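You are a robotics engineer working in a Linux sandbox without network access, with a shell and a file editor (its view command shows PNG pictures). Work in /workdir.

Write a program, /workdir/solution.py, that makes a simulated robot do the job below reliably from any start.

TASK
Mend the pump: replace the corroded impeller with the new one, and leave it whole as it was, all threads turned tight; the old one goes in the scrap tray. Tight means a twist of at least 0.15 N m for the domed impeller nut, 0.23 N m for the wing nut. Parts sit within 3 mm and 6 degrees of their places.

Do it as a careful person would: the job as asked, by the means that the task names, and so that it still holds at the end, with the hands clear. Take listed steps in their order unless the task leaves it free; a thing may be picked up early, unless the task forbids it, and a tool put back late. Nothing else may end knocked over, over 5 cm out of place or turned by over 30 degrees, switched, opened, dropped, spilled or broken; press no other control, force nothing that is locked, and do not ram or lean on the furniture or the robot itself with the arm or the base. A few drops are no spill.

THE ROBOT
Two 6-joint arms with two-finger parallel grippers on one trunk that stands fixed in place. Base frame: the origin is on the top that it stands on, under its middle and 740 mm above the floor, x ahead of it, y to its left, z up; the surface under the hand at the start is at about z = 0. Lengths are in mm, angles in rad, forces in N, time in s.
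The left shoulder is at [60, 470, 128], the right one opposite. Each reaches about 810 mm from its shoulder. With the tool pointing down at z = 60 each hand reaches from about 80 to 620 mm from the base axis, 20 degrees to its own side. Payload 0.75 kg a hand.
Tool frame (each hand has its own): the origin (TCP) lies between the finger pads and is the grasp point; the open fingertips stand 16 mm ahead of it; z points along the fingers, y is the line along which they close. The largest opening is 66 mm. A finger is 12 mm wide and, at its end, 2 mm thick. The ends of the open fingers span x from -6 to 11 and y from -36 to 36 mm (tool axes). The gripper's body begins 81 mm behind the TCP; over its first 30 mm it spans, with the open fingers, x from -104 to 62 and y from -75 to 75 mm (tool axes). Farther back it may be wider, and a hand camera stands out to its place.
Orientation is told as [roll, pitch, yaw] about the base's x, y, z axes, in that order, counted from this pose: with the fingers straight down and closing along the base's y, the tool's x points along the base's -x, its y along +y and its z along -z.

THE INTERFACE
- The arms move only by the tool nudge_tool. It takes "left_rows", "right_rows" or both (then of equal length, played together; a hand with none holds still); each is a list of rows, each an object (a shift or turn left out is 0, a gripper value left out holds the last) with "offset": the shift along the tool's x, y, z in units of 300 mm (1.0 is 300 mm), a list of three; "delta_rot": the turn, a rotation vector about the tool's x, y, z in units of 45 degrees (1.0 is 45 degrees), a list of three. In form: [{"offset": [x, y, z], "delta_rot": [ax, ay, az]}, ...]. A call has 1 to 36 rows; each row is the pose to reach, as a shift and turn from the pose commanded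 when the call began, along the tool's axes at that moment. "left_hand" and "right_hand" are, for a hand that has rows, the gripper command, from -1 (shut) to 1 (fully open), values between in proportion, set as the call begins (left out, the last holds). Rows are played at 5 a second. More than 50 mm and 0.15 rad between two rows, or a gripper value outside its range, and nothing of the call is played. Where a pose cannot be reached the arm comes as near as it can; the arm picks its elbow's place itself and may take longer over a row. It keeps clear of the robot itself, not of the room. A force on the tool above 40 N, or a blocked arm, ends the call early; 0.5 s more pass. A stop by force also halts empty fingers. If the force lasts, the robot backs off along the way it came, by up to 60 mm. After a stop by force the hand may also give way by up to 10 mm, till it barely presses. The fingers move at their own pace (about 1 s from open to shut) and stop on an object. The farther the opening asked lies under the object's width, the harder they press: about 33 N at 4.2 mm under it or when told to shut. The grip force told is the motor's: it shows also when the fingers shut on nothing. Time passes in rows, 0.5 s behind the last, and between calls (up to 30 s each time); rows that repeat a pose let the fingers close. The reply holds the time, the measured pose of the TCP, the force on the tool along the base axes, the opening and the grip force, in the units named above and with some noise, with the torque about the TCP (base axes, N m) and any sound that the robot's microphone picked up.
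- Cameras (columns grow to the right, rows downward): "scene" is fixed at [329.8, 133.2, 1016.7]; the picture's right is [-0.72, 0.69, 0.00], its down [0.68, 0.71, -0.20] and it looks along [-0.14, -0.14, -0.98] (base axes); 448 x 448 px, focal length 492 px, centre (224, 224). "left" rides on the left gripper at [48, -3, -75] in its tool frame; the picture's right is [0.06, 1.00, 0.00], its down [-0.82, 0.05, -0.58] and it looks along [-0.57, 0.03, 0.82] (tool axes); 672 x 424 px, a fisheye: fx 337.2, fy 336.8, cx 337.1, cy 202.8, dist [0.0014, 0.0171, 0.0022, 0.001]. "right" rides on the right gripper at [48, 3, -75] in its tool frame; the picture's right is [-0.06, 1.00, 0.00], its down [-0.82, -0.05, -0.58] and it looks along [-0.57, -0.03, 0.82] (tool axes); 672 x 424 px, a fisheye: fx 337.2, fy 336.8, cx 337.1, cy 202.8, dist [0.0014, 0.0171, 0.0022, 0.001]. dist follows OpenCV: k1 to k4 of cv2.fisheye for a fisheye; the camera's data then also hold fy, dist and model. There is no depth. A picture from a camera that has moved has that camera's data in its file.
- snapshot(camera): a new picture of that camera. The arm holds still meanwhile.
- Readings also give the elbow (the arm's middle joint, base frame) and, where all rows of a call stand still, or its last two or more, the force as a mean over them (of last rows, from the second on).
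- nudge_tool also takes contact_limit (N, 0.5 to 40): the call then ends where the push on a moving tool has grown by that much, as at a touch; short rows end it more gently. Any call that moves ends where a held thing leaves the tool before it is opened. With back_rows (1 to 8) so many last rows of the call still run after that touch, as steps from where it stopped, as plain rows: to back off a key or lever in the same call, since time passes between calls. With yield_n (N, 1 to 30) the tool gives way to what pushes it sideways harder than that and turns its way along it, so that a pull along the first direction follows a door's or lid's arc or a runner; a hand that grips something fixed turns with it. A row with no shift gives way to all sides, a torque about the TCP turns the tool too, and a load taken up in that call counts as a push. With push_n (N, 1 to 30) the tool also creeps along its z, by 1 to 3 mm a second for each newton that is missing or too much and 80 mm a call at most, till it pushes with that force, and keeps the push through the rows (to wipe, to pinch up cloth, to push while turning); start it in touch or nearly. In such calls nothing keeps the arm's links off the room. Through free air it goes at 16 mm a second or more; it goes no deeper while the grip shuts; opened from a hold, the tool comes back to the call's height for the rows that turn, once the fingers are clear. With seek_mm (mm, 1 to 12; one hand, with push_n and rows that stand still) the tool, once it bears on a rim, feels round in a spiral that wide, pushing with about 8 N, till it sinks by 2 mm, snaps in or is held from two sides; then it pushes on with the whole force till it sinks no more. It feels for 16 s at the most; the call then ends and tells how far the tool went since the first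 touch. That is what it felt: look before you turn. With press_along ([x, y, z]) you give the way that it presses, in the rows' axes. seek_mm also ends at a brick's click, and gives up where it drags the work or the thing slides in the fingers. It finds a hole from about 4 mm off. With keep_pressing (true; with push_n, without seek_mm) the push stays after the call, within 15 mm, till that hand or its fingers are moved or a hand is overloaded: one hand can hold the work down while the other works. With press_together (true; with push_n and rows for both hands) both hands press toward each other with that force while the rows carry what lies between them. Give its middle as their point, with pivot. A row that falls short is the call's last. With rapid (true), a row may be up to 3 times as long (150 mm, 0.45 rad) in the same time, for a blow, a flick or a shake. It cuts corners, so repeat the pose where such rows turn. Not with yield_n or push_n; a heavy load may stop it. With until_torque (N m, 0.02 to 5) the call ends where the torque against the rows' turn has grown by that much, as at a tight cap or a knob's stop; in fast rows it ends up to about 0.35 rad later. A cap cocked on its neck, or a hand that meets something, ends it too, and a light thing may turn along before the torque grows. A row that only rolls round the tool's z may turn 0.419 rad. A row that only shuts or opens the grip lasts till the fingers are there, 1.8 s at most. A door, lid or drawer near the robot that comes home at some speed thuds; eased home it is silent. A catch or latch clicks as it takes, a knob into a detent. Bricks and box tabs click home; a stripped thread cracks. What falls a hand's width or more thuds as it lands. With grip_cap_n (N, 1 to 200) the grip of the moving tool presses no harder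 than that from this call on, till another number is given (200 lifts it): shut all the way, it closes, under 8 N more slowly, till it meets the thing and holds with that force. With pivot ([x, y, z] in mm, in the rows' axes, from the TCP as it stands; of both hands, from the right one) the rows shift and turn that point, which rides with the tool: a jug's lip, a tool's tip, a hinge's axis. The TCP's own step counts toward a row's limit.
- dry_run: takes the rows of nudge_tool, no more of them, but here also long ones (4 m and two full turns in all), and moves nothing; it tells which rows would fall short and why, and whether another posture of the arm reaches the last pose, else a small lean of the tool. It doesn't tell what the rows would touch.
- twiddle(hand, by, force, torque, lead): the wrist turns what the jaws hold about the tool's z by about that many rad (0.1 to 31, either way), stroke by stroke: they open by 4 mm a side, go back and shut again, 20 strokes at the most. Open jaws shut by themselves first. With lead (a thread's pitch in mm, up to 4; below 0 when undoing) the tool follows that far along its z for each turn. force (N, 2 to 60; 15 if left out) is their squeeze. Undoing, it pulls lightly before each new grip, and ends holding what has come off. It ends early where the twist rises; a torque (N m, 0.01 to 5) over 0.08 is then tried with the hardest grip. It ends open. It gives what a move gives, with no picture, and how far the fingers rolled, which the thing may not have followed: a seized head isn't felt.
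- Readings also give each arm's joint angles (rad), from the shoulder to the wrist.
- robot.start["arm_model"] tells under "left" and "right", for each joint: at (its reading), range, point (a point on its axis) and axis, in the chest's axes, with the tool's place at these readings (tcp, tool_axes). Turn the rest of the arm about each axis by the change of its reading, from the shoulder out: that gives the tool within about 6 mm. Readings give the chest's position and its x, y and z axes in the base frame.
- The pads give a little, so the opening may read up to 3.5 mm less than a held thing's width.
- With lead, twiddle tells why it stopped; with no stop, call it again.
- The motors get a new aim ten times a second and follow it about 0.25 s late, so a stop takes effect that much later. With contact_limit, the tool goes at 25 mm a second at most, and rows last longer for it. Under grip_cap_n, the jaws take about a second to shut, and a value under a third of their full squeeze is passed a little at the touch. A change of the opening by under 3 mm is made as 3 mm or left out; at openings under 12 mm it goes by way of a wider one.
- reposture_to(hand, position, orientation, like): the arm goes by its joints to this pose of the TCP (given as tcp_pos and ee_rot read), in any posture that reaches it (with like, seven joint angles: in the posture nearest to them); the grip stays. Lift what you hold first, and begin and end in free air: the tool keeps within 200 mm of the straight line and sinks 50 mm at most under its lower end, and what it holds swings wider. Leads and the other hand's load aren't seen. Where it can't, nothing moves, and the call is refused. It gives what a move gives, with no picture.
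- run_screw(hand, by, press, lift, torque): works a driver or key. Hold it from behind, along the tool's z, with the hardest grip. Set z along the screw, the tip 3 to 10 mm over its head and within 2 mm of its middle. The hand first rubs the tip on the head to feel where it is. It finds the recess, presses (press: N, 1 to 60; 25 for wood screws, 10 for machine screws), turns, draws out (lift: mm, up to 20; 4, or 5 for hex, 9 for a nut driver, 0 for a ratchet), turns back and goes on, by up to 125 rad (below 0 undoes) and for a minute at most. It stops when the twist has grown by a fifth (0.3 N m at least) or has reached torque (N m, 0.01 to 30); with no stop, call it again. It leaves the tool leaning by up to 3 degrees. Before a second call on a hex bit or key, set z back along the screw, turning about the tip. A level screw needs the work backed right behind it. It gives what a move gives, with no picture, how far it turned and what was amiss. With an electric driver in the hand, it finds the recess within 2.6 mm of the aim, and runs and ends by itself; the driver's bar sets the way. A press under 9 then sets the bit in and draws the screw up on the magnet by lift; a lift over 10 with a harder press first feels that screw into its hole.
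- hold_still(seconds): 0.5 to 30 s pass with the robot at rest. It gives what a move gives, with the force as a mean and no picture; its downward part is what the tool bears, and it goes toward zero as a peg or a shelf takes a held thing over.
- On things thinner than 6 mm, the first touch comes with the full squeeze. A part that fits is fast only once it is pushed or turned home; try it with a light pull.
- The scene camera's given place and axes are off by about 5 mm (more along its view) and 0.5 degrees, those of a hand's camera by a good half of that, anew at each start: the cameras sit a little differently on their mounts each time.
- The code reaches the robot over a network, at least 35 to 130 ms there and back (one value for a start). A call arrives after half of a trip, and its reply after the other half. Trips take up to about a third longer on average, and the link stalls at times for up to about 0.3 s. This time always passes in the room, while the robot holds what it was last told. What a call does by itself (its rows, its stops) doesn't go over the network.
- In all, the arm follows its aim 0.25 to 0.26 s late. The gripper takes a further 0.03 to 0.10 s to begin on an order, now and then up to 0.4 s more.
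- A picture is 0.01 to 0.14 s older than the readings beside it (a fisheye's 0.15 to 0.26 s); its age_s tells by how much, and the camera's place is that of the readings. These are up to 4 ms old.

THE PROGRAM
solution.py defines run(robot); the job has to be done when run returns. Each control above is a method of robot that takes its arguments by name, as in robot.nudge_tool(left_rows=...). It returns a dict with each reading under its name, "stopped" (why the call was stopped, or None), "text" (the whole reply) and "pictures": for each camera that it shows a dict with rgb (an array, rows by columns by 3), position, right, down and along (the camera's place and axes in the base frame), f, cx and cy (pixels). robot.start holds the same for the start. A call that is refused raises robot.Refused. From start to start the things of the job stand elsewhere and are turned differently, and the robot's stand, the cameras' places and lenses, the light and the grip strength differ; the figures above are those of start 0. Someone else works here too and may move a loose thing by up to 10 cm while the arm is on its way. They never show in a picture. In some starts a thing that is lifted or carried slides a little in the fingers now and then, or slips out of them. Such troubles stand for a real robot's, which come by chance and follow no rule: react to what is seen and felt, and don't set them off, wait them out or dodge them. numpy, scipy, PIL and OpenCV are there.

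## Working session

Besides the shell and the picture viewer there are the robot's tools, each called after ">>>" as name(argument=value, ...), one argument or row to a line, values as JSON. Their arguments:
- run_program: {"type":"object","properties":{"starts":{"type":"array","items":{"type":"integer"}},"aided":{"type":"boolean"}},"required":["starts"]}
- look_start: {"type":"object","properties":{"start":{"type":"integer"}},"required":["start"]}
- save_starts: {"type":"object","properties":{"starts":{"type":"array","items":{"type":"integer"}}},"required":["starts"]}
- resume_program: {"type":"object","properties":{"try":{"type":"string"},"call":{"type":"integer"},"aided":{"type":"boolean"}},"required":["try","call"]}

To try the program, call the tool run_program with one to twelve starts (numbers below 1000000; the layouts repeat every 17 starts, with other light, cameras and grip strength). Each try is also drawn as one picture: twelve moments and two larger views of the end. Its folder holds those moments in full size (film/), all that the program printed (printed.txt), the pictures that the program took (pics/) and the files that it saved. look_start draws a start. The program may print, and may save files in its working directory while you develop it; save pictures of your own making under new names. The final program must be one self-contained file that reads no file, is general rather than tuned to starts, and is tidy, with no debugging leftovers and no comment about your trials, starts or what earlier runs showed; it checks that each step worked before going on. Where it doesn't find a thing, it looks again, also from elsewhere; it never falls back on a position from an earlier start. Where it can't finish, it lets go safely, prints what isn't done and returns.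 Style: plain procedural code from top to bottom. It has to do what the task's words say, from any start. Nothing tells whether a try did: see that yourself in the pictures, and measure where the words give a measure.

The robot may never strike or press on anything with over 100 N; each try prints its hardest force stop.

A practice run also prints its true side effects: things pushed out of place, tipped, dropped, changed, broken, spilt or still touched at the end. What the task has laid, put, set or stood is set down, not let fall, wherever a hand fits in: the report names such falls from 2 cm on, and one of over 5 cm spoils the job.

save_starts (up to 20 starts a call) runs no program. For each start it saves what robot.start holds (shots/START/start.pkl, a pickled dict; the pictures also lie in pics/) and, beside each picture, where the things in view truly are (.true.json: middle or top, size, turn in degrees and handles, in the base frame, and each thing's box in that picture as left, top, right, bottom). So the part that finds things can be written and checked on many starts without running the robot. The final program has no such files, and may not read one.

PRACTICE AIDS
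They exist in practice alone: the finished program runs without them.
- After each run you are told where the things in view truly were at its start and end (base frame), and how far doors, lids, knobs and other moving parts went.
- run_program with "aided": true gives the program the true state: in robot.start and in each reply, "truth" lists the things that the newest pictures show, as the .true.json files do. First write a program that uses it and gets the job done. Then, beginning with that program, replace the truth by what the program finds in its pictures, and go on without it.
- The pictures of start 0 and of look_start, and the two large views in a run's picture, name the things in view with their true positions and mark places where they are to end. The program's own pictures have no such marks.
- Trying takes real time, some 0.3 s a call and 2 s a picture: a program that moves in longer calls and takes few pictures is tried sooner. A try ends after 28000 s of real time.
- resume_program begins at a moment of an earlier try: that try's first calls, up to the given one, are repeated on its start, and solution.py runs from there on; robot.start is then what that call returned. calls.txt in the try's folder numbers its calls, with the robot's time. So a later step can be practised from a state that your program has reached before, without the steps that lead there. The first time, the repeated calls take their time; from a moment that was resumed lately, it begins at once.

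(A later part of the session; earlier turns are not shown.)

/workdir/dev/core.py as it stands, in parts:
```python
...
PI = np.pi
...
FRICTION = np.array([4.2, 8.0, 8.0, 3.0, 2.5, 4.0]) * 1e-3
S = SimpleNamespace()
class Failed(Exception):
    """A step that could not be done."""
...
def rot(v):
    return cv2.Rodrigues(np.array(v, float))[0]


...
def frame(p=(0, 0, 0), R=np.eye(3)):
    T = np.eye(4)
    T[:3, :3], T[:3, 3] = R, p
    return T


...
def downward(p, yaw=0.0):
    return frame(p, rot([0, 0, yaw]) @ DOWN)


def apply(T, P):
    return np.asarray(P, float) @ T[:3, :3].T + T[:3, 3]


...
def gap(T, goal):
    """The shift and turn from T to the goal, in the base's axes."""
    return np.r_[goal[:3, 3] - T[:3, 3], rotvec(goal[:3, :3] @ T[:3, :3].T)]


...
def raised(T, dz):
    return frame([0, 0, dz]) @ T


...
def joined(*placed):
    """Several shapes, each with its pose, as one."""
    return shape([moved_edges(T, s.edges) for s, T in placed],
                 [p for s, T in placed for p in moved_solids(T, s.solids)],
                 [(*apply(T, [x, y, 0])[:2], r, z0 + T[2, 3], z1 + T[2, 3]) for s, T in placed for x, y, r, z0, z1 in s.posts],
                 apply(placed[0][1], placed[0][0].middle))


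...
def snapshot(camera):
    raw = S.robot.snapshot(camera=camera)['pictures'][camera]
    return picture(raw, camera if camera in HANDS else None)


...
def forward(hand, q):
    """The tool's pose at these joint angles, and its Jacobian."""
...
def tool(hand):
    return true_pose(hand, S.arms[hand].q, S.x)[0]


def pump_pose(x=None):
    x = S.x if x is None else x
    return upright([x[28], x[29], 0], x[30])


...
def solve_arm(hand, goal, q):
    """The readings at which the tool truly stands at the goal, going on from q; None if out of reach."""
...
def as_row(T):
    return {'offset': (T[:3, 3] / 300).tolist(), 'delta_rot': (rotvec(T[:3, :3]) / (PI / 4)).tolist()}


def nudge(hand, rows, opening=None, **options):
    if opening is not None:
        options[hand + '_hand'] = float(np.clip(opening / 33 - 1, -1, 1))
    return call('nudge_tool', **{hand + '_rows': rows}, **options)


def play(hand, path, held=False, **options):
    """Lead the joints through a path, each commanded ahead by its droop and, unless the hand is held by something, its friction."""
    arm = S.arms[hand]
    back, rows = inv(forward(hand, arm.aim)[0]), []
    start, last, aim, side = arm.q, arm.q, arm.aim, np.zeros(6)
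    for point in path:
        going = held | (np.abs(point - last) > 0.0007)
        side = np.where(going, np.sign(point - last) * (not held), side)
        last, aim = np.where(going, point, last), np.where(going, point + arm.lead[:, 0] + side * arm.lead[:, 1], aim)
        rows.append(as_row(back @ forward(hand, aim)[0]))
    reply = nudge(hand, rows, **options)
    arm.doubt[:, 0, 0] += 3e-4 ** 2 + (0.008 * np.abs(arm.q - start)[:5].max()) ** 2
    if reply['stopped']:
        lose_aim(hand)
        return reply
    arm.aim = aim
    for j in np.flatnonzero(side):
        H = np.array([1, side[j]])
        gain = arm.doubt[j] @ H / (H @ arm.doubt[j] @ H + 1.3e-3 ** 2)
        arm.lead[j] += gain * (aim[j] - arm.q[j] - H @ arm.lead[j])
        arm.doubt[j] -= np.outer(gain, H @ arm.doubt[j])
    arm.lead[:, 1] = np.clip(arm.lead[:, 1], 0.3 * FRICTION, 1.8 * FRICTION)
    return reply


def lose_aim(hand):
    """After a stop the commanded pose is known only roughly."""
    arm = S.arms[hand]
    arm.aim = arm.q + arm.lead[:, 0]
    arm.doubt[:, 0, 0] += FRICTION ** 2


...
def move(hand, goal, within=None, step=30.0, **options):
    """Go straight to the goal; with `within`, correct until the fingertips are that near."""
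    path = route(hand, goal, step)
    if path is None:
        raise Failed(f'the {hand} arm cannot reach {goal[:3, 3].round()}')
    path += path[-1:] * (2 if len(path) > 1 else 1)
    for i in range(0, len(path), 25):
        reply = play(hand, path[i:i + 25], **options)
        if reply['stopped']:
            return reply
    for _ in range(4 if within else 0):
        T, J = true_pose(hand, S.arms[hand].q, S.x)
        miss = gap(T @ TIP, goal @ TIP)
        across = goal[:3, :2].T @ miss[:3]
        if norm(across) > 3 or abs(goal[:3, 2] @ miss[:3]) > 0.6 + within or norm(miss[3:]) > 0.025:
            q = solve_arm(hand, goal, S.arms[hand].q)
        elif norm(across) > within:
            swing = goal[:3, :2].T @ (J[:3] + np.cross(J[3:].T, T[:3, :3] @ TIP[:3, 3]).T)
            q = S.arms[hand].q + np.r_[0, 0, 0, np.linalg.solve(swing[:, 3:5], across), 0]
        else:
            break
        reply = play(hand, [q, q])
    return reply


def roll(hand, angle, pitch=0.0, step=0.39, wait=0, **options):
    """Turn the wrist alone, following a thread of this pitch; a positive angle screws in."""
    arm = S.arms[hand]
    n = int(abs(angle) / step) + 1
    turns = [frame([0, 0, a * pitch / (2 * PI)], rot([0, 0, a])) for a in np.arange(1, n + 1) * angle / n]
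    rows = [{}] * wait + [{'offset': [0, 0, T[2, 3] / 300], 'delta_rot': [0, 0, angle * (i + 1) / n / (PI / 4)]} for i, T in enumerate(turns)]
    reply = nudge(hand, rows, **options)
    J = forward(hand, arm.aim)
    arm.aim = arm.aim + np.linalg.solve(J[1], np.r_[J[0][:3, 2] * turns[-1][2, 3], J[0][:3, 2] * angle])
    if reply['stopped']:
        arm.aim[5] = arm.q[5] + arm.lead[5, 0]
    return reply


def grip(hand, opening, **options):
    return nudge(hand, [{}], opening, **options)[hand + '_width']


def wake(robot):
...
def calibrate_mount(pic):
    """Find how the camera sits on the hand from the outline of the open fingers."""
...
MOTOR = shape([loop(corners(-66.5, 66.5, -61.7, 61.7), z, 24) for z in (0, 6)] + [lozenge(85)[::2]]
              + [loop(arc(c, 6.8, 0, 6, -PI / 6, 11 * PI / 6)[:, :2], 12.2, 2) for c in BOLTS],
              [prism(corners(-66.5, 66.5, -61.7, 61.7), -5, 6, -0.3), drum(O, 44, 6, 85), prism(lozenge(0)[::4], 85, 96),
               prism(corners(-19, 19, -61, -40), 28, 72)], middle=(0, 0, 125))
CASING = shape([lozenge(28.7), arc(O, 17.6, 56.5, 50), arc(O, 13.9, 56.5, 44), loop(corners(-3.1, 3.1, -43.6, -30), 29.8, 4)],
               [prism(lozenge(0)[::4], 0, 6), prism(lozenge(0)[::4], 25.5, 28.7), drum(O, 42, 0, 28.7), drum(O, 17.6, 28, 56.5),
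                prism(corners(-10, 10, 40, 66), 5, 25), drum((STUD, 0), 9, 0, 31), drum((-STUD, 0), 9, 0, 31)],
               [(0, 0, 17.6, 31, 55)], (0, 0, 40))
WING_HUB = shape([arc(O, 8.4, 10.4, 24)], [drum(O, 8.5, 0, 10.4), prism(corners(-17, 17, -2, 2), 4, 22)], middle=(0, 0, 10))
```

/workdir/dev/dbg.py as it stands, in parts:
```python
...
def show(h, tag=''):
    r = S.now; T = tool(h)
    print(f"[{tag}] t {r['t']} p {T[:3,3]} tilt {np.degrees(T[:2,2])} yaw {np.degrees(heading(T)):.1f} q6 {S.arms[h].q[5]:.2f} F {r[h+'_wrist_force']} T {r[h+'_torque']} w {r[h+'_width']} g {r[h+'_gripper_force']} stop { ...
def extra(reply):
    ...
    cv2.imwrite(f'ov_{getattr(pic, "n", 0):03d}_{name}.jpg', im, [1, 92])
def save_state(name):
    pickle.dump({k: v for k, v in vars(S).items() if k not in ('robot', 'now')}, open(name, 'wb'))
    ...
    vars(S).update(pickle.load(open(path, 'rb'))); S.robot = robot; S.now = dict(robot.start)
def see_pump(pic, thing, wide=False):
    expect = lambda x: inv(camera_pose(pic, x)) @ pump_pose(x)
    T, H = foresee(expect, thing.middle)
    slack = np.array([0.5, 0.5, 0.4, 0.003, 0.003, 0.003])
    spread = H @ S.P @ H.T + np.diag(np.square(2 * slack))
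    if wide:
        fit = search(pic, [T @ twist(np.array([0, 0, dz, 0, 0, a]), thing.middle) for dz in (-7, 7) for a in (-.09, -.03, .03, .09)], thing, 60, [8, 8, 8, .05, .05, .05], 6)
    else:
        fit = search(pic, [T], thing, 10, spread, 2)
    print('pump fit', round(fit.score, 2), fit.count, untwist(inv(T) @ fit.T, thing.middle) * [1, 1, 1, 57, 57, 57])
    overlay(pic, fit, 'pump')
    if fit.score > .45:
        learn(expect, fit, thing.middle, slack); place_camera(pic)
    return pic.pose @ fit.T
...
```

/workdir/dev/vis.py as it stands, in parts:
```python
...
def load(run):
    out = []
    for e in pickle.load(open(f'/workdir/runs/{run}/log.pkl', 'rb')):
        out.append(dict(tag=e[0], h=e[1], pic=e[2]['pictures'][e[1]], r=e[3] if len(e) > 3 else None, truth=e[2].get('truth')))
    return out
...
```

```bash
cd /workdir; cut -c1-150 runs/011_start6/printed.txt | grep '^\[st[1-9]\]'; ls runs/011_start6/pics | head -50; tail -3 runs/011_start6/calls.txt | cut -c1-300; python3 - <<'E'
import pickle,numpy as np
s=pickle.load(open('/workdir/shots/6/start.pkl','rb'))
for k,v in s['arm_model']['left'].items(): print(k,v)
E
```

```text
[st1] t 31.2 p [164.02 124.46 147.71] tilt [ 0.03 -0.96] yaw 89.1 q6 2.90 F [1.4, -3.1, -2.2] T [-0.06, -0.05, -0.06] w 15.5 g 32.4 stop None
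[st2] t 38.8 p [163.8  124.37 149.82] tilt [ 0.14 -1.07] yaw 89.1 q6 2.90 F [0.6, -6.0, -0.8] T [-0.01, -0.05, -0.07] w 15.5 g 32.3 stop None
[st3] t 45.9 p [163.88 124.77 151.  ] tilt [ 0.2  -0.96] yaw 88.7 q6 2.89 F [0.0, -2.6, 0.1] T [0.0, -0.11, -0.04] w 15.5 g 31.9 stop None
[st4] t 53.9 p [163.65 124.55 146.68] tilt [ 0.88 -0.11] yaw 88.7 q6 2.91 F [1.6, -2.7, 5.9] T [0.11, 0.12, -0.06] w 15.8 g 31.7 stop None
[st5] t 61.0 p [163.53 123.88 144.47] tilt [ 1.12 -0.22] yaw 88.6 q6 2.91 F [2.6, -4.8, -1.0] T [0.04, 0.09, -0.04] w 15.8 g 31.7 stop None
[st6] t 68.1 p [163.75 124.06 144.56] tilt [0.86 0.02] yaw 89.1 q6 2.91 F [1.0, -4.8, 0.4] T [0.07, 0.06, -0.05] w 15.8 g 31.6 stop None
[st7] t 76.3 p [163.6  124.17 151.01] tilt [ 1.28 -0.48] yaw 88.9 q6 2.91 F [0.5, -1.6, -2.7] T [0.05, 0.07, -0.06] w 15.8 g 32.0 stop None
[st8] t 83.4 p [163.58 125.86 152.84] tilt [ 1.24 -0.02] yaw 89.0 q6 2.92 F [-2.1, 2.0, 0.3] T [0.11, 0.04, -0.09] w 15.8 g 31.9 stop None
[st9] t 90.6 p [163.57 126.26 154.13] tilt [ 1.3  -0.02] yaw 89.0 q6 2.92 F [-2.0, 4.4, 0.4] T [0.11, 0.0, -0.05] w 15.8 g 31.5 stop None
[st1] t 167.0 p [162.66   8.41 146.22] tilt [-0.25  0.07] yaw 89.9 q6 2.99 F [-0.2, 1.3, 0.1] T [0.06, 0.02, -0.09] w 15.5 g 31.9 stop None
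[st2] t 174.1 p [162.76   9.71 146.87] tilt [-0.28  0.41] yaw 89.9 q6 2.99 F [-1.4, 2.2, 4.6] T [0.17, 0.15, -0.06] w 15.5 g 31.9 stop None
[st3] t 181.3 p [162.86  10.7  147.33] tilt [-0.29  0.64] yaw 89.9 q6 2.99 F [-1.2, 6.7, 5.8] T [0.11, 0.03, -0.06] w 15.5 g 32.0 stop None
[st4] t 189.4 p [162.66  10.07 146.42] tilt [0.89 0.52] yaw 88.9 q6 2.99 F [-0.4, -0.2, 1.0] T [0.11, 0.13, -0.06] w 15.8 g 32.1 stop None
[st5] t 196.4 p [162.46   7.97 147.43] tilt [ 0.99 -0.17] yaw 88.7 q6 2.99 F [2.3, -3.5, -0.1] T [0.11, 0.1, -0.06] w 15.8 g 32.4 stop None
[st6] t 203.5 p [162.56   8.27 148.54] tilt [ 0.99 -0.23] yaw 88.8 q6 2.99 F [1.6, -5.7, 0.2] T [0.04, 0.08, -0.07] w 15.8 g 32.1 stop None
[st7] t 211.6 p [162.46   8.57 150.97] tilt [0.78 0.29] yaw 89.0 q6 2.99 F [-3.1, 5.1, 1.2] T [0.11, 0.09, -0.07] w 15.8 g 31.4 stop None
[st8] t 218.8 p [162.37  10.77 151.07] tilt [0.51 1.07] yaw 88.9 q6 2.99 F [-3.6, 10.3, 3.0] T [0.11, 0.19, -0.03] w 15.8 g 31.7 stop None
[st9] t 226.0 p [162.56  10.17 151.67] tilt [0.6  1.04] yaw 89.3 q6 2.99 F [-3.8, 8.8, 4.0] T [0.12, 0.14, -0.05] w 15.8 g 32.4 stop None
000_left.json
000_left.png
000_right.json
000_right.png
000_scene.json
000_scene.png
004_left.json
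004_left.png
006_left.json
006_left.png
009_left.json
009_left.png
012_left.json
012_left.png
064_left.json
064_left.png
067_left.json
067_left.png
068_left.json
068_left.png
078_left.json
078_left.png
081_left.json
081_left.png
083_left.json
083_left.png
085_left.json
085_left.png
090_left.json
090_left.png
137_left.json
137_left.png
139_left.json
139_left.png
140_left.json
140_left.png
151_left.json
151_left.png
154_left.json
154_left.png
156_left.json
156_left.png
159_left.json
159_left.png
128 286.8 s nudge_tool
129 286.9 s snapshot
130 288.1 s hold_still
at [0.87511, 0.1665, 0.0, 1.12574, 0.00052, 1.87134, 0.87144]
range [[-3.05433, 3.05433], [-1.81514, 1.22173], [0.0, 0.0], [0.03491, 3.10669], [-3.05433, 3.05433], [-1.8326, 2.19911], [-3.05433, 3.05433]]
point [[60.0, 470.0, -48.0], [60.0, 470.0, 0.0], [60.0, 470.0, 0.0], [129.5, 386.8, 286.0], [252.7, 239.1, 341.0], [314.3, 165.3, 368.5], [312.8, 167.1, 263.8]]
axis [[0.0, 0.0, -1.0], [0.7677, 0.6408, 0.0], [0.0, 0.0, 0.0], [0.7677, 0.6408, 0.0], [-0.6161, 0.7381, -0.275], [0.7678, 0.6407, -0.0005], [0.0144, -0.0165, 0.9998]]
slides [False, False, False, False, False, False, False]
tcp [311.5, 168.6, 168.8]
tool_axes [[-0.9999, 0.0031, 0.0137], [0.0033, 0.9999, 0.0164], [-0.0136, 0.0165, -0.9998]]
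```

```bash
cd /workdir/runs/011_start6/pics; python3 ../../../dev/mont.py /tmp/m.png 3 1.6 012_left.png@200,60,480,300 064_left.png@200,60,480,300 067_left.png@200,60,480,300 078_left.png@200,60,480,300 081_left.png@200,60,480,300 139_left.png@200,60,480,300; cat ../../../dev/mont.py
```

```text
import sys, numpy as np
from PIL import Image, ImageDraw
# usage: mont.py out cols scale files...
out, cols, sc = sys.argv[1], int(sys.argv[2]), float(sys.argv[3])
ims=[]
for f in sys.argv[4:]:
    crop=None
    if '@' in f:
        f,c=f.split('@'); crop=tuple(map(int,c.split(',')))
    im=Image.open(f).convert('RGB')
    if crop: im=im.crop(crop)
    im=im.resize((int(im.width*sc),int(im.height*sc)),Image.LANCZOS if sc<1 else Image.BICUBIC)
    ImageDraw.Draw(im).text((3,3),'/'.join(f.split('/')[-3:]).replace('pics/',''),fill=(0,255,0))
    ims.append(im)
w=max(i.width for i in ims);h=max(i.height for i in ims)
rows=(len(ims)+cols-1)//cols
M=Image.new('RGB',(w*cols,h*rows))
for k,i in enumerate(ims): M.paste(i,((k%cols)*w,(k//cols)*h))
M.save(out)
```

View /tmp/m.png

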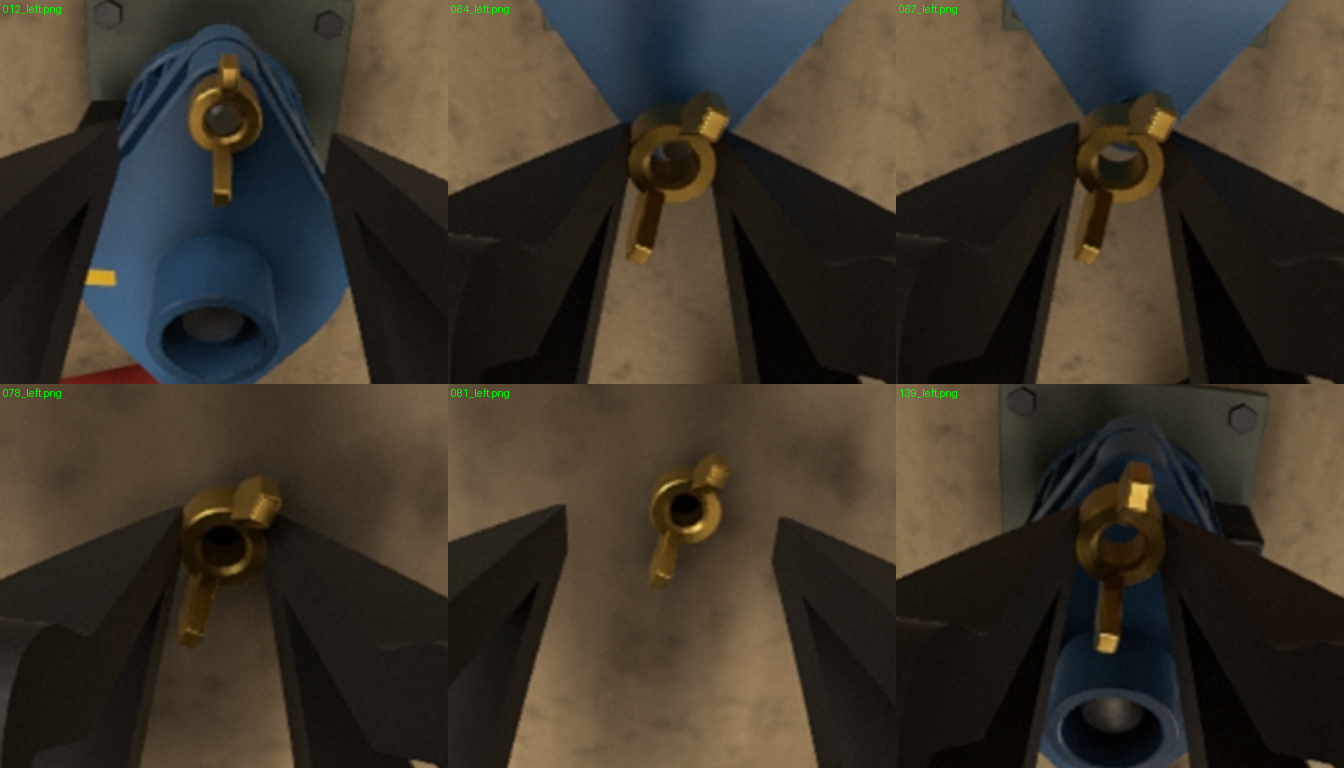

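```bash
cd /workdir; python3 - <<'E'
s=open('dev/core.py').read()
a=s.index('def play(hand'); b=s.index('def lose_aim(')
s=s[:a]+'''def send(hand, aims, **options):
    """Command these joint angles in turn, with rows put in where a step would be too long."""
    arm = S.arms[hand]
    steps = [arm.aim]
    for aim in aims:
        step = gap(forward(hand, steps[-1])[0], forward(hand, aim)[0])
        steps += list(np.linspace(steps[-1], aim, int(max(norm(step[:3]) / 45, norm(step[3:]) / 0.14)) + 2)[1:])
    for i in range(1, len(steps), 36):
        back = inv(forward(hand, arm.aim)[0])
        reply = nudge(hand, [as_row(back @ forward(hand, aim)[0]) for aim in steps[i:i + 36]], **options)
        if reply['stopped']:
            lose_aim(hand)
            break
        arm.aim = steps[i:i + 36][-1]
    return reply


def play(hand, path, **options):
    """Lead the joints through a path, each commanded ahead by its droop and friction, and learn these from where they end."""
    arm = S.arms[hand]
    start, last, aims, side = arm.q, arm.q, [arm.aim], np.zeros(6)
    for point in path:
        going = np.abs(point - last) > 0.0007
        side, last = np.where(going, np.sign(point - last), side), np.where(going, point, last)
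        aims.append(np.where(going, point + arm.lead[:, 0] + side * arm.lead[:, 1], aims[-1]))
    reply = send(hand, aims[1:], **options)
    arm.doubt[:, 0, 0] += 3e-4 ** 2 + (0.008 * np.abs(arm.q - start)[:5].max()) ** 2
    for j in [] if reply['stopped'] else np.flatnonzero(side):
        H = np.array([1, side[j]])
        gain = arm.doubt[j] @ H / (H @ arm.doubt[j] @ H + 1.3e-3 ** 2)
        arm.lead[j] += gain * (arm.aim[j] - arm.q[j] - H @ arm.lead[j])
        arm.doubt[j] -= np.outer(gain, H @ arm.doubt[j])
    arm.lead[:, 1] = np.clip(arm.lead[:, 1], 0.3 * FRICTION, 1.8 * FRICTION)
    return reply


def rest(hand, goal, rows=1, **options):
    """Command a pose near by with no lead for friction, so that whatever holds the hand may guide it."""
    arm = S.arms[hand]
    q = solve_arm(hand, goal, arm.q)
    if q is None:
        raise Failed(f'the {hand} arm cannot reach {goal[:3, 3].round()}')
    return send(hand, [q + arm.lead[:, 0]] * rows, **options)


'''+s[b:]
s=s.replace('''    path += path[-1:] * (2 if len(path) > 1 else 1)
    for i in range(0, len(path), 25):
        reply = play(hand, path[i:i + 25], **options)
        if reply['stopped']:
            return reply
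    for _ in range(4 if within else 0):''','''    reply = play(hand, path + path[-1:] * (2 if len(path) > 1 else 1), **options)
    for _ in range(4 if within and not reply['stopped'] else 0):''')
open('dev/core.py','w').write(s)
s=open('dev/dbg.py').read()
a=s.index('def save_state'); b=s.index('def see_pump')
s=s[:a]+'''class Counted:
    """Counts calls and saves the program's state before each, so that a run can be resumed anywhere."""
    def __init__(self, robot, n=0):
        self.robot, self.n, self.start, self.Refused = robot, n, robot.start, robot.Refused
    def __getattr__(self, name):
        def f(**a):
            if name != 'dry_run':
                pickle.dump((self.n, {k: v for k, v in vars(S).items() if k not in ('robot', 'now', 'pics')}), open('states.pkl', 'ab'))
            r = getattr(self.robot, name)(**a); self.n += 1
            return r
        return f
def load_state(robot, run, n):
    f = open(f'/workdir/runs/{run}/states.pkl', 'rb')
    while True:
        k, st = pickle.load(f)
        if k == n: break
    vars(S).update(st); S.robot = Counted(robot, n); S.now = dict(robot.start)
_wake = wake
def wake(robot):
    _wake(Counted(robot))
'''+s[b:]
s=s.replace('''print(f"[{tag}] t {r['t']}''','''print(f"{S.robot.n}[{tag}] t {r['t']}''').replace("stop {r['stopped']}","{(r['stopped'] or '')[:70]}")
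open('dev/dbg.py','w').write(s)
E
cat > dev/x5.py <<'E'
def tr(name, cam):
    out = [t for t in S.robot.snapshot(camera=cam).get('truth', []) if name in t['name']]
    print('   truth', [(t['name'], t.get('centre'), t['yaw'], t.get('tilt')) for t in out]); return out
def sh(h, tag):
    a = S.arms[h]; show(h, tag); print('        aim-q-droop', ((a.aim - a.q - a.lead[:, 0]) * 1e3).round(1))
def run(robot):
    wake(robot)
    t = [t for t in robot.start['truth'] if t['name'].startswith('domed')][0]
    S.x[28:31] = t['centre'][0], t['centre'][1], np.radians(t['yaw'])
    h = 'left'
    P = pump_pose()
    whole = joined((MOTOR, frame()), (CASING, frame([0, 0, 96])), (WING_HUB, frame([58, 0, 127])), (WING_HUB, frame([-58, 0, 127])))
    move('right', downward([150, -330, 300]))
    c = P[:3, 3]
    for k, yaw in enumerate((0, -1.57, -3.0)):
        move(h, downward(c + [0, 0, 215 if k else 240], yaw) @ frame([15, 0, 0]))
        pic = snapshot(h)
        if k == 0:
            f = calibrate_mount(pic); print('fingers', f.score, S.x[8:14])
        see_pump(pic, whole, k == 0)
    side = -1
    P = pump_pose(); nut = apply(P, [side * 58, 0, 0])
    move(h, downward(nut + [0, 0, 175], -1.57), within=.7, opening=41); show(h, 'above')
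    P = see_pump(snapshot(h), whole); nut = apply(P, [side * 58, 0, 0]); print(nut, S.x[8:14])
    T0 = downward(nut + [0, 0, 145.5], -1.57)
    move(h, T0, within=.7, step=8); sh(h, 'down')
    rest(h, T0, 6, opening=0); sh(h, 'grip'); x = tool(h)[0, 3]
    roll(h, -PI / 2, 1.25, step=.1); sh(h, 'q')
    T1 = raised(T0, .3) @ frame(R=rot([0, 0, -PI / 2]))
    rest(h, T1, 3, opening=25); sh(h, 'open')
    rest(h, T1, 4, opening=0); sh(h, 'grip'); y = tool(h)[1, 3]
    T1[:2, 3] = x, y
    rest(h, T1, 3, opening=25); sh(h, 'open')
    move(h, T1, within=.4); sh(h, 'centred')
    rest(h, T1, 4, opening=0); sh(h, 'grip')
    roll(h, -PI / 2, 1.25); sh(h, 'q')
    T0[:2, 3] = x, y
    for k in range(1, 15):
        roll(h, PI, wait=3, opening=41); sh(h, 'back')
        rest(h, raised(T0, .625 * k), 5, opening=0); sh(h, 'grip')
        roll(h, -PI, 1.25); sh(h, f'st{k + 1}')
        if k >= 11:
            T = tool(h); move(h, raised(T, 3)); dz = tool(h)[2, 3] - T[2, 3]; show(h, f'pull {dz:.1f}')
            if dz > 1.8: break
            rest(h, raised(T0, .625 * (k + 1)) @ frame(R=rot([0, 0, -PI])))
    snapshot(h); move(h, raised(tool(h), 12), step=4); show(h); snapshot(h); tr('wing', h)
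    robot.hold_still(seconds=.5)
E
cat dev/core.py dev/dbg.py dev/x5.py > solution.py
```

```text
(no output)
```

>>> run_program(
  starts=[6],
  aided=true,
)

```text
start 6: the program ran to its end; ended at 148 s after 76 calls; force stops 0; side effects: pm wing0 is still touched; picture: runs/012_start6/film.png
truly, at the start (base frame, mm): new impeller middle [174.0, -48.0, 10.0], turned 167.0 degrees; blue pump casing middle [172.0, 70.0, 125.0], turned -90.0 degrees; domed impeller nut middle [160.0, 70.0, 136.0], turned -90.0 degrees; wing nut middle [160.0, 128.0, 138.0], turned -90.0 degrees; wing nut middle [160.0, 12.0, 138.0], turned -90.0 degrees; scrap top [111.0, -201.0, 4.0], turned -68.0 degrees; pump leaflet middle [416.0, 44.0, 133.0], turned -89.0 degrees; twenty tooth gear middle [400.0, 350.0, 10.0], turned -82.0 degrees; scrap tray middle [111.0, -201.0, 16.0], turned -68.0 degrees
truly, at the end (base frame, mm): new impeller middle [174.0, -48.0, 10.0], turned 167.0 degrees; blue pump casing middle [172.0, 70.0, 125.0], turned -90.0 degrees; domed impeller nut middle [160.0, 70.0, 136.0], turned -90.0 degrees; wing nut middle [164.0, 117.0, 164.0], turned -103.0 degrees; wing nut middle [160.0, 12.0, 138.0], turned -90.0 degrees; corroded impeller middle [160.0, 70.0, 117.0], turned -90.0 degrees; scrap top [111.0, -201.0, 4.0], turned -68.0 degrees; pump leaflet middle [416.0, 44.0, 133.0], turned -89.0 degrees; scrap tray middle [111.0, -201.0, 16.0], turned -68.0 degrees; twenty tooth gear middle [400.0, 350.0, 10.0], turned -82.0 degrees
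 q6 2.93 F [-4.8, 10.3, 6.1] T [0.12, 0.3, -0.04] w 15.8 g 32.2 
        aim-q-droop [-24.2  -3.8   3.2  43.5  -9.7 -17.9]
58[back] t 122.0 p [165.91 125.29 152.62] tilt [2.74 0.05] yaw -89.6 q6 -0.18 F [-0.1, 0.3, -0.2] T [-0.04, 0.01, 0.03] w 41.0 g 0.0 
        aim-q-droop [-22.8  -4.4   5.2  52.8  12.1 -42.6]
59[grip] t 123.6 p [162.88 125.31 152.62] tilt [2.35 0.31] yaw -90.5 q6 -0.20 F [-1.5, 2.0, 0.8] T [-0.04, 0.2, -0.03] w 15.8 g 32.2 
        aim-q-droop [-26.3  -4.9   6.1  42.4   4.2 -27.4]
60[st12] t 126.0 p [162.66 130.1  152.73] tilt [2.21 1.52] yaw 88.9 q6 2.93 F [-5.2, 13.9, 6.9] T [0.12, 0.26, -0.09] w 15.8 g 31.9 
        aim-q-droop [-26.1  -3.6   2.5  47.3 -12.5 -18.1]
61[pull -0.0] t 126.9 p [162.66 130.1  152.72] tilt [2.23 1.55] yaw 89.3 q6 2.94 F [-1.0, 4.2, -11.9] T [-0.04, 0.23, -0.02] w 15.8 g 31.8 
63[back] t 131.1 p [165.38 124.41 154.  ] tilt [2.9  0.08] yaw -89.5 q6 -0.18 F [-0.1, 0.5, -0.6] T [-0.05, 0.02, 0.03] w 41.0 g 0.1 
        aim-q-droop [-25.4  -6.2  10.   53.7   7.2 -46.9]
64[grip] t 132.7 p [162.85 123.23 154.27] tilt [ 2.64 -0.16] yaw -90.1 q6 -0.19 F [-2.3, 1.7, -0.3] T [-0.05, 0.05, 0.01] w 15.8 g 31.7 
        aim-q-droop [-29.4  -4.6   9.1  45.3  10.  -37.4]
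65[st13] t 135.0 p [162.85 131.89 154.34] tilt [2.23 2.05] yaw 89.0 q6 2.94 F [-7.4, 16.7, 7.3] T [0.22, 0.19, -0.07] w 15.8 g 32.6 
        aim-q-droop [-25.8  -3.    5.   50.  -24.3 -19.3]
66[pull 1.4] t 136.0 p [162.93 131.89 155.7 ] tilt [2.33 2.21] yaw 89.6 q6 2.95 F [-2.7, 7.1, -2.9] T [0.09, 0.07, 0.0] w 15.8 g 31.9 
68[back] t 140.2 p [166.46 124.42 155.27] tilt [ 3.36 -0.01] yaw -89.6 q6 -0.18 F [-0.5, 2.1, 0.0] T [-0.02, -0.01, 0.01] w 40.7 g 0.0 
        aim-q-droop [-26.6  -4.4   9.6  61.3   9.2 -47.6]
69[grip] t 141.8 p [162.92 123.06 155.11] tilt [ 2.97 -0.03] yaw -90.3 q6 -0.18 F [-3.0, 1.0, 0.2] T [-0.03, 0.05, 0.05] w 15.8 g 32.5 
        aim-q-droop [-32.8  -5.6  10.8  51.7   8.3 -39.7]
70[st14] t 144.1 p [162.81 131.81 155.18] tilt [2.48 2.25] yaw 89.1 q6 2.94 F [-6.8, 17.2, 6.9] T [0.17, 0.23, -0.06] w 15.8 g 31.7 
        aim-q-droop [-28.8  -4.5   7.4  55.2 -27.6 -25.7]
71[pull 6.0] t 145.1 p [165.3  126.71 161.18] tilt [3.3  1.13] yaw 89.6 q6 2.95 F [-0.1, 0.9, -1.2] T [0.03, 0.01, -0.01] w 15.8 g 31.5 
73[] t 147.0 p [166.6  122.23 172.88] tilt [3.38 0.47] yaw 91.2 q6 2.98 F [0.8, -1.0, -1.2] T [0.0, -0.03, -0.06] w 15.8 g 32.0 
   truth [('wing nut', [164.0, 117.0, 164.0], -103.0, 3), ('wing nut', [160.0, 12.0, 138.0], -90.0, 0)]
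```

```bash
cd /workdir; cut -c1-170 runs/012_start6/printed.txt | head -64; tail -3 runs/012_start6/calls.txt
```

```text
fingers 0.975934817702744 [ 2.33 -1.16 -2.23 -0.    0.    0.  ]
pump fit 0.66 423 [-14.81  12.37   1.     2.01   2.55   4.07]
pump fit 0.66 353 [ 1.53  1.77  0.56  0.03 -0.07 -0.02]
pump fit 0.67 371 [ 0.33 -0.15  0.54 -0.27 -0.06  0.02]
11[above] t 21.7 p [162.21 126.6  175.84] tilt [-0.14 -0.28] yaw -89.9 q6 -0.24 F [-0.4, -1.1, -0.2] T [-0.01, 0.02, -0.01] w 41.0 g 0.0 
pump fit 0.62 381 [ 0.41  1.1   0.64 -0.15 -0.14 -0.06]
[162.84 128.5    0.05] [ 2.17 -1.14 -2.36 -0.    0.    0.  ]
15[down] t 25.9 p [162.68 128.14 144.55] tilt [ 0.06 -0.31] yaw -89.8 q6 -0.22 F [1.0, -1.0, 1.3] T [0.04, 0.0, -0.04] w 41.0 g 0.2 
        aim-q-droop [-4.   8.6  2.5 -0.7  2.   1.6]
16[grip] t 27.7 p [163.28 128.94 144.6 ] tilt [ 0.15 -0.07] yaw -89.7 q6 -0.22 F [0.3, -0.7, 1.8] T [-0.04, 0.07, -0.02] w 15.5 g 32.6 
        aim-q-droop [ 0.3  1.3 -4.9  2.3  5.5 -4.7]
17[q] t 31.7 p [162.47 127.93 144.93] tilt [ 0.01 -0.11] yaw -0.4 q6 1.34 F [0.1, -1.3, 0.4] T [0.1, -0.07, -0.09] w 15.5 g 32.5 
        aim-q-droop [-1.5 -0.8 -2.2 -0.1  5.7  6.6]
18[open] t 33.5 p [162.27 129.03 144.9 ] tilt [-0.    0.07] yaw -0.2 q6 1.34 F [0.1, 1.0, -1.0] T [-0.04, -0.01, -0.05] w 25.6 g 0.1 
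        aim-q-droop [-1.3  0.5 -3.9  0.3  2.2  3.8]
19[grip] t 35.4 p [162.48 128.32 145.13] tilt [-0.05 -0.1 ] yaw -0.1 q6 1.34 F [-0.4, 0.3, -0.9] T [0.12, 0.05, -0.03] w 15.5 g 32.4 
        aim-q-droop [-0.3  0.1 -2.5 -1.4  3.9  3.2]
20[open] t 36.8 p [162.16 129.13 145.18] tilt [-0.02  0.19] yaw -0.1 q6 1.35 F [-0.3, 0.7, -0.7] T [-0.04, 0.0, -0.04] w 25.6 g 0.1 
        aim-q-droop [-2.7  0.8 -3.3  0.6 -0.8 -0.7]
25[centred] t 41.7 p [163.89 127.11 145.42] tilt [-0.01  0.02] yaw 0.1 q6 1.35 F [0.2, 0.7, 0.0] T [-0.01, 0.0, 0.05] w 25.6 g 0.0 
        aim-q-droop [ 5.1  5.7 -2.6  1.3  1.6 -4.8]
26[grip] t 43.1 p [163.37 128.12 145.29] tilt [0.03 0.19] yaw 0.0 q6 1.35 F [0.7, -2.2, 1.7] T [0.18, 0.0, -0.01] w 15.8 g 32.0 
        aim-q-droop [-0.8 -3.1  1.9  1.6 -1.9 -1. ]
27[q] t 44.7 p [162.97 128.42 145.58] tilt [0.02 0.17] yaw 89.2 q6 2.90 F [-0.5, -0.8, -0.5] T [0.07, -0.13, -0.04] w 15.8 g 31.8 
        aim-q-droop [-1.6 -1.9  0.4  2.  -1.5 13.4]
28[back] t 48.0 p [163.28 127.72 145.84] tilt [ 0.01 -0.17] yaw -88.9 q6 -0.21 F [0.7, -0.6, -0.1] T [0.02, 0.01, 0.04] w 40.7 g 0.1 
        aim-q-droop [ -0.9  -1.5   0.7   3.1   2.7 -20. ]
29[grip] t 49.6 p [163.06 128.33 145.89] tilt [0.06 0.11] yaw -89.3 q6 -0.21 F [-0.2, 0.0, -0.2] T [-0.06, 0.06, 0.07] w 15.8 g 31.9 
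        aim-q-droop [ -1.4  -1.    0.2   1.6  -0.7 -12.9]
30[st2] t 52.0 p [163.17 127.82 146.41] tilt [0.08 0.  ] yaw 89.2 q6 2.90 F [-0.3, -1.0, -0.3] T [0.04, -0.09, -0.06] w 15.8 g 31.9 
        aim-q-droop [-2.5 -1.2  0.1  3.3  3.5 12.2]
31[back] t 55.4 p [163.46 128.72 146.57] tilt [0.1  0.18] yaw -89.0 q6 -0.21 F [-0.7, 0.3, 0.5] T [-0.01, -0.04, 0.02] w 40.7 g 0.0 
        aim-q-droop [ -2.3  -1.4   0.9   7.4  -0.7 -20. ]
32[grip] t 56.9 p [163.15 128.33 146.67] tilt [0.12 0.16] yaw -89.7 q6 -0.22 F [-1.2, 2.8, 0.1] T [0.0, 0.04, 0.03] w 15.8 g 31.9 
        aim-q-droop [-1.9 -1.3  1.1  3.  -1.9 -7.6]
33[st3] t 59.3 p [163.23 128.15 147.26] tilt [0.41 0.08] yaw 89.1 q6 2.91 F [-1.1, 1.2, 0.0] T [0.06, -0.01, -0.04] w 15.8 g 32.2 
        aim-q-droop [-5.3  0.1 -0.7  9.4  3.4  8.1]
34[back] t 62.7 p [163.93 127.85 147.36] tilt [ 0.53 -0.03] yaw -89.6 q6 -0.21 F [-0.1, -0.7, 0.1] T [0.04, 0.0, 0.02] w 40.7 g 0.0 
        aim-q-droop [ -5.1  -0.8   0.7  13.8   4.5 -15.4]
35[grip] t 64.3 p [163.01 127.96 147.55] tilt [0.42 0.12] yaw -90.0 q6 -0.22 F [-0.7, 0.1, 0.3] T [-0.02, 0.1, -0.03] w 15.8 g 32.2 
        aim-q-droop [-5.2 -0.7  1.3  7.8 -0.5 -6.9]
36[st4] t 66.8 p [163.   127.86 148.02] tilt [0.54 0.23] yaw 89.6 q6 2.92 F [0.4, 1.4, -0.4] T [0.06, 0.11, -0.07] w 15.8 g 32.2 
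        aim-q-droop [-7.8 -1.6  1.8 12.5  0.7 -3.9]
37[back] t 70.2 p [163.79 127.67 148.01] tilt [0.78 0.11] yaw -89.4 q6 -0.20 F [-1.3, 0.0, -0.8] T [-0.02, -0.03, 0.01] w 40.7 g 0.2 
        aim-q-droop [ -8.5  -2.    2.2  19.    2.9 -23.7]
38[grip] t 71.8 p [163.09 127.17 148.15] tilt [ 0.64 -0.03] yaw -89.9 q6 -0.21 F [-2.3, 1.2, -0.6] T [0.04, 0.07, 0.01] w 15.8 g 32.0 
        aim-q-droop [ -7.3  -0.9   1.4  11.    3.2 -11.8]
39[st5] t 74.2 p [163.07 129.07 148.75] tilt [0.77 0.51] yaw 89.2 q6 2.92 F [-1.2, 4.4, 0.7] T [0.11, 0.1, -0.04] w 15.8 g 32.6 
        aim-q-droop [-9.6 -0.2  0.4 17.8 -3.   0.5]
40[back] t 77.6 p [163.67 127.28 148.92] tilt [0.9  0.01] yaw -89.4 q6 -0.20 F [-0.7, 1.1, 0.3] T [-0.02, -0.01, 0.02] w 41.0 g 0.0 
        aim-q-droop [ -9.9  -1.4   2.4  20.5   4.4 -25.3]
41[grip] t 79.1 p [163.16 126.69 148.94] tilt [ 0.93 -0.12] yaw -89.9 q6 -0.21 F [-0.1, 0.5, 0.7] T [-0.06, 0.19, -0.02] w 15.8 g 32.3 
        aim-q-droop [ -9.9  -0.4   1.4  15.5   5.6 -15.3]
42[st6] t 81.5 p [162.94 129.49 149.29] tilt [0.92 0.75] yaw 89.2 q6 2.92 F [-2.2, 6.0, 4.5] T [0.12, 0.16, -0.03] w 15.8 g 32.6 
        aim-q-droop [-11.7  -1.    1.   21.5  -6.2  -2.1]
43[back] t 84.9 p [164.43 127.31 149.45] tilt [1.39 0.12] yaw -89.3 q6 -0.20 F [-0.1, 0.4, -1.2] T [0.02, -0.02, -0.01] w 41.0 g 0.0 
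        aim-q-droop [-12.7  -1.7   2.3  29.5   5.3 -32. ]
44[grip] t 86.5 p [162.82 126.23 149.5 ] tilt [ 1.25 -0.09] yaw -89.9 q6 -0.20 F [-1.8, 0.6, 0.0] T [0.03, 0.11, 0.03] w 15.8 g 32.3 
        aim-q-droop [-14.4  -0.9   1.7  21.4   6.8 -21. ]
45[st7] t 89.0 p [163.01 129.7  149.94] tilt [1.12 0.95] yaw 89.3 q6 2.92 F [-2.5, 8.3, 5.0] T [0.17, 0.17, -0.07] w 15.8 g 31.7 
        aim-q-droop [-13.7  -1.8   2.1  25.9  -8.7  -7.7]
46[back] t 92.3 p [164.52 127.51 150.12] tilt [1.43 0.29] yaw -89.3 q6 -0.19 F [-0.9, 0.9, -0.3] T [0.01, -0.03, 0.02] w 41.0 g 0.0 
        aim-q-droop [-13.2  -2.9   3.9  31.1   2.1 -32.5]
47[grip] t 93.9 p [163.01 127.12 150.15] tilt [1.3  0.19] yaw -90.0 q6 -0.21 F [-2.6, 2.4, -0.1] T [0.05, 0.14, -0.03] w 15.8 g 32.0 
74 147.1 s snapshot
75 147.2 s snapshot
76 148.2 s hold_still
```

```bash
cd /workdir; python3 - <<'E'
s=open('dev/core.py').read()
a=s.index('def roll(hand'); b=s.index('def grip(')
s=s[:a]+'''def roll(hand, angle, pitch=0.0, step=0.39, wait=0, **options):
    """Turn the wrist alone, following a thread of this pitch; a positive angle screws in."""
    arm = S.arms[hand]
    n = int(abs(angle) / step) + 1
    rows = [{'offset': [0, 0, a * pitch / (600 * PI)], 'delta_rot': [0, 0, a * 4 / PI]} for a in np.arange(1, n + 1) * angle / n]
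    reply = nudge(hand, [{}] * wait + rows, **options)
    if reply['stopped']:
        angle = arm.aim[5] - arm.q[5] - arm.lead[5, 0]
        arm.doubt[:, 0, 0] += (FRICTION / 2) ** 2
    goal = forward(hand, arm.aim)[0] @ frame([0, 0, angle * pitch / (2 * PI)], rot([0, 0, angle]))
    arm.aim = arm.aim - [0, 0, 0, 0, 0, angle]
    for _ in range(2):
        T, J = forward(hand, arm.aim)
        arm.aim = arm.aim + np.linalg.solve(J, gap(T, goal))
    return reply


'''+s[b:]
open('dev/core.py','w').write(s)
E
cat > dev/x6.py <<'E'
def tr(name, cam):
    out = [t for t in S.robot.snapshot(camera=cam).get('truth', []) if name in t['name']]
    print('   truth', [(t['name'], t.get('centre'), t['yaw'], t.get('tilt')) for t in out]); return out
def sh(h, tag):
    a = S.arms[h]; show(h, tag); print('        aim-q-droop', ((a.aim - a.q - a.lead[:, 0]) * 1e3).round(1))
def unscrew(h, T0, opening, pitch, first):
    for k in range(25):
        rest(h, raised(T0, pitch / 2 * k), 5, opening=0)
        roll(h, -PI, pitch, step=.39 if k else .12); show(h, f'st{k + 1}')
        if k >= first:
            T = tool(h); move(h, raised(T, 3)); dz = tool(h)[2, 3] - T[2, 3]; show(h, f'pull {dz:.1f}')
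            if S.now[h + '_wrist_force'][2] > -6: return
            rest(h, raised(T0, pitch / 2 * (k + 1)) @ frame(R=rot([0, 0, -PI])))
        roll(h, PI, wait=3, opening=opening)
def park(h, p, yaw, z, opening):
    T = tool(h); move(h, raised(T, 225 - T[2, 3])); move(h, downward([*p, 225], yaw)); move(h, downward([*p, z + 8], yaw), within=1); show(h, 'hover')
    r = move(h, downward([*p, z - 6], yaw), step=1.5, contact_limit=8); show(h, 'touch')
    snapshot(h)
    grip(h, opening); move(h, raised(tool(h), 30)); snapshot(h)
    move(h, raised(tool(h), 40)); snapshot(h)
    T = tool(h); move(h, raised(T, 225 - T[2, 3]))
def run(robot):
    load_state(robot, '012_start6', 15)
    h = 'left'
    whole = joined((MOTOR, frame()), (CASING, frame([0, 0, 96])), (WING_HUB, frame([58, 0, 127])), (WING_HUB, frame([-58, 0, 127])))
    for side, spot in ((-1, (40, 230)), (1, (90, 200))):
        S.tag = 'wing'
        P = pump_pose(); nut = apply(P, [side * 58, 0, 0])
        if side == 1:
            move(h, downward(nut + [0, 0, 175], -1.57), within=.7, opening=41); show(h, 'above')
            P = see_pump(snapshot(h), whole); nut = apply(P, [side * 58, 0, 0]); print(nut)
            move(h, downward(nut + [0, 0, 145.5], -1.57), within=.7, step=8); show(h, 'down')
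        T0 = downward(nut + [0, 0, 145.5], -1.57)
        unscrew(h, T0, 41, 1.25, 11)
        snapshot(h)
        move(h, raised(tool(h), 12), step=4); show(h); snapshot(h); tr('wing', h)
        park(h, spot, -1.57, 18.5, 41); tr('wing', h)
    S.tag = 'casing'
    P = pump_pose(); c = P[:3, 3]
    move(h, downward(c + [0, 0, 200], -3.14), opening=55); see_pump(snapshot(h), whole)
    move(h, downward(c + [0, 0, 147], -3.14), within=.7, step=10); show(h, 'down'); snapshot(h)
    grip(h, 0); show(h, 'grip'); snapshot(h)
    for k in range(5):
        move(h, raised(tool(h), 13), step=3); show(h, 'lift'); snapshot(h)
    tr('casing', h)
    park(h, (190, 270), -3.14, 51, 55); tr('casing', h)
    S.tag = 'open'
    for yaw, z, back in ((0, 215, 15), (-1.57, 190, 10), (-3.1, 190, 10), (-4.6, 215, 15)):
        move(h, downward(c + [0, 0, z], yaw) @ frame([back, 0, 0]), opening=66); see_pump(snapshot(h), MOTOR)
    tr('', h); show(h)
    S.robot.hold_still(seconds=.7)
E
cat dev/core.py dev/dbg.py dev/x6.py > solution.py
```

```text
(no output)
```

>>> resume_program(
  try="012_start6",
  call=15,
  aided=true,
)

```text
start 6: the program crashed; ended at 341 s after 164 calls; force stops 0; side effects: none; picture: runs/013_start6/film.png
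truly, at the start (base frame, mm): new impeller middle [174.0, -48.0, 10.0], turned 167.0 degrees; blue pump casing middle [172.0, 70.0, 125.0], turned -90.0 degrees; domed impeller nut middle [160.0, 70.0, 136.0], turned -90.0 degrees; wing nut middle [160.0, 128.0, 138.0], turned -90.0 degrees; wing nut middle [160.0, 12.0, 138.0], turned -90.0 degrees; scrap top [111.0, -201.0, 4.0], turned -68.0 degrees; pump leaflet middle [416.0, 44.0, 133.0], turned -89.0 degrees; twenty tooth gear middle [400.0, 350.0, 10.0], turned -82.0 degrees; scrap tray middle [111.0, -201.0, 16.0], turned -68.0 degrees
truly, at the end (base frame, mm): new impeller middle [174.0, -48.0, 10.0], turned 167.0 degrees; blue pump casing middle [196.0, 273.0, 29.0], turned -90.0 degrees; domed impeller nut middle [160.0, 70.0, 136.0], turned -90.0 degrees; wing nut middle [36.0, 232.0, 11.0], turned -100.0 degrees; wing nut middle [87.0, 198.0, 11.0], turned -100.0 degrees; corroded impeller middle [160.0, 70.0, 117.0], turned -90.0 degrees; scrap top [111.0, -201.0, 4.0], turned -68.0 degrees; pump leaflet middle [416.0, 44.0, 133.0], turned -89.0 degrees; scrap tray middle [111.0, -201.0, 16.0], turned -68.0 degrees; twenty tooth gear middle [400.0, 350.0, 10.0], turned -82.0 degrees
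w 15.8 g 32.1 stopped in row 9 (left hand): the force on the tool changed by as much
   truth [('wing nut', [36.0, 232.0, 11.0], -100.0, 0), ('wing nut', [87.0, 198.0, 11.0], -100.0, 0)]
pump fit 0.58 310 [-0.03  0.03  0.25 -0.23 -0.14  0.12]
143[down] t 295.9 p [162.71  68.82 146.35] tilt [-0.16  0.06] yaw -180.0 q6 -1.75 F [0.2, -3.1, -0.7] T [0.04, -0.02, 0.0] w 54.7 g 0.0 
145[grip] t 297.1 p [162.61  68.92 146.35] tilt [-0.16  0.06] yaw -180.0 q6 -1.75 F [0.1, -2.3, 0.2] T [-0.01, 0.03, -0.02] w 35.3 g 32.3 
147[lift] t 299.2 p [163.17  67.67 158.44] tilt [-0.25  0.23] yaw -180.0 q6 -1.75 F [0.1, 0.1, -4.0] T [0.01, 0.05, 0.05] w 35.3 g 31.6 
149[lift] t 301.3 p [162.93  67.95 168.66] tilt [-0.36  0.74] yaw -179.9 q6 -1.74 F [0.6, -0.1, -3.8] T [0.01, 0.01, 0.01] w 35.3 g 31.8 
151[lift] t 303.4 p [163.02  68.23 178.52] tilt [-0.39  1.02] yaw -180.0 q6 -1.75 F [0.8, -0.7, -2.8] T [-0.05, 0.02, 0.02] w 35.3 g 31.9 
153[lift] t 305.5 p [162.91  67.81 189.32] tilt [-0.4   1.02] yaw -179.9 q6 -1.74 F [-0.4, 0.2, -4.5] T [0.0, 0.01, 0.05] w 35.3 g 32.1 
155[lift] t 307.6 p [162.73  68.58 203.1 ] tilt [-0.54  1.24] yaw -179.9 q6 -1.74 F [-0.6, -0.7, -3.6] T [-0.01, -0.01, -0.02] w 35.3 g 31.9 
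   truth [('blue pump casing', [171.0, 70.0, 182.0], -90.0, 1)]
164[hover] t 317.3 p [190.64 270.02  59.94] tilt [ 0.15 -0.5 ] yaw -179.5 q6 -2.07 F [0.4, -0.8, -3.0] T [-0.02, 0.0, -0.05] w 35.3 g 32.3 
165[touch] t 319.6 p [189.33 271.05  49.58] tilt [-0.07 -0.08] yaw -179.5 q6 -2.06 F [0.9, -1.6, 0.1] T [0.03, 0.03, 0.06] w 35.3 g 31.4 stopped in row 8 (left hand): the force on the tool changed by as much
   truth [('blue pump casing', [196.0, 273.0, 29.0], -90.0, 0)]
pump fit 0.71 130 [ 0.02  0.23  0.03  0.12 -0.01  0.08]
pump fit 0.65 59 [-0.16 -0.47  0.13  0.06  0.03 -0.12]
pump fit 0.71 82 [-0.06 -0.38  0.17  0.13 -0.04  0.09]
Traceback (most recent call last):
  File "solution.py", line 718, in run
    move(h, downward(c + [0, 0, z], yaw) @ frame([back, 0, 0]), opening=66); see_pump(snapshot(h), MOTOR)
    ~~~~^^^^^^^^^^^^^^^^^^^^^^^^^^^^^^^^^^^^^^^^^^^^^^^^^^^^^^^^^^^^^^^^^^^
  File "solution.py", line 520, in move
    raise Failed(f'the {hand} arm cannot reach {goal[:3, 3].round()}')
<run_path>.Failed: the left arm cannot reach [164.  54. 215.]
```

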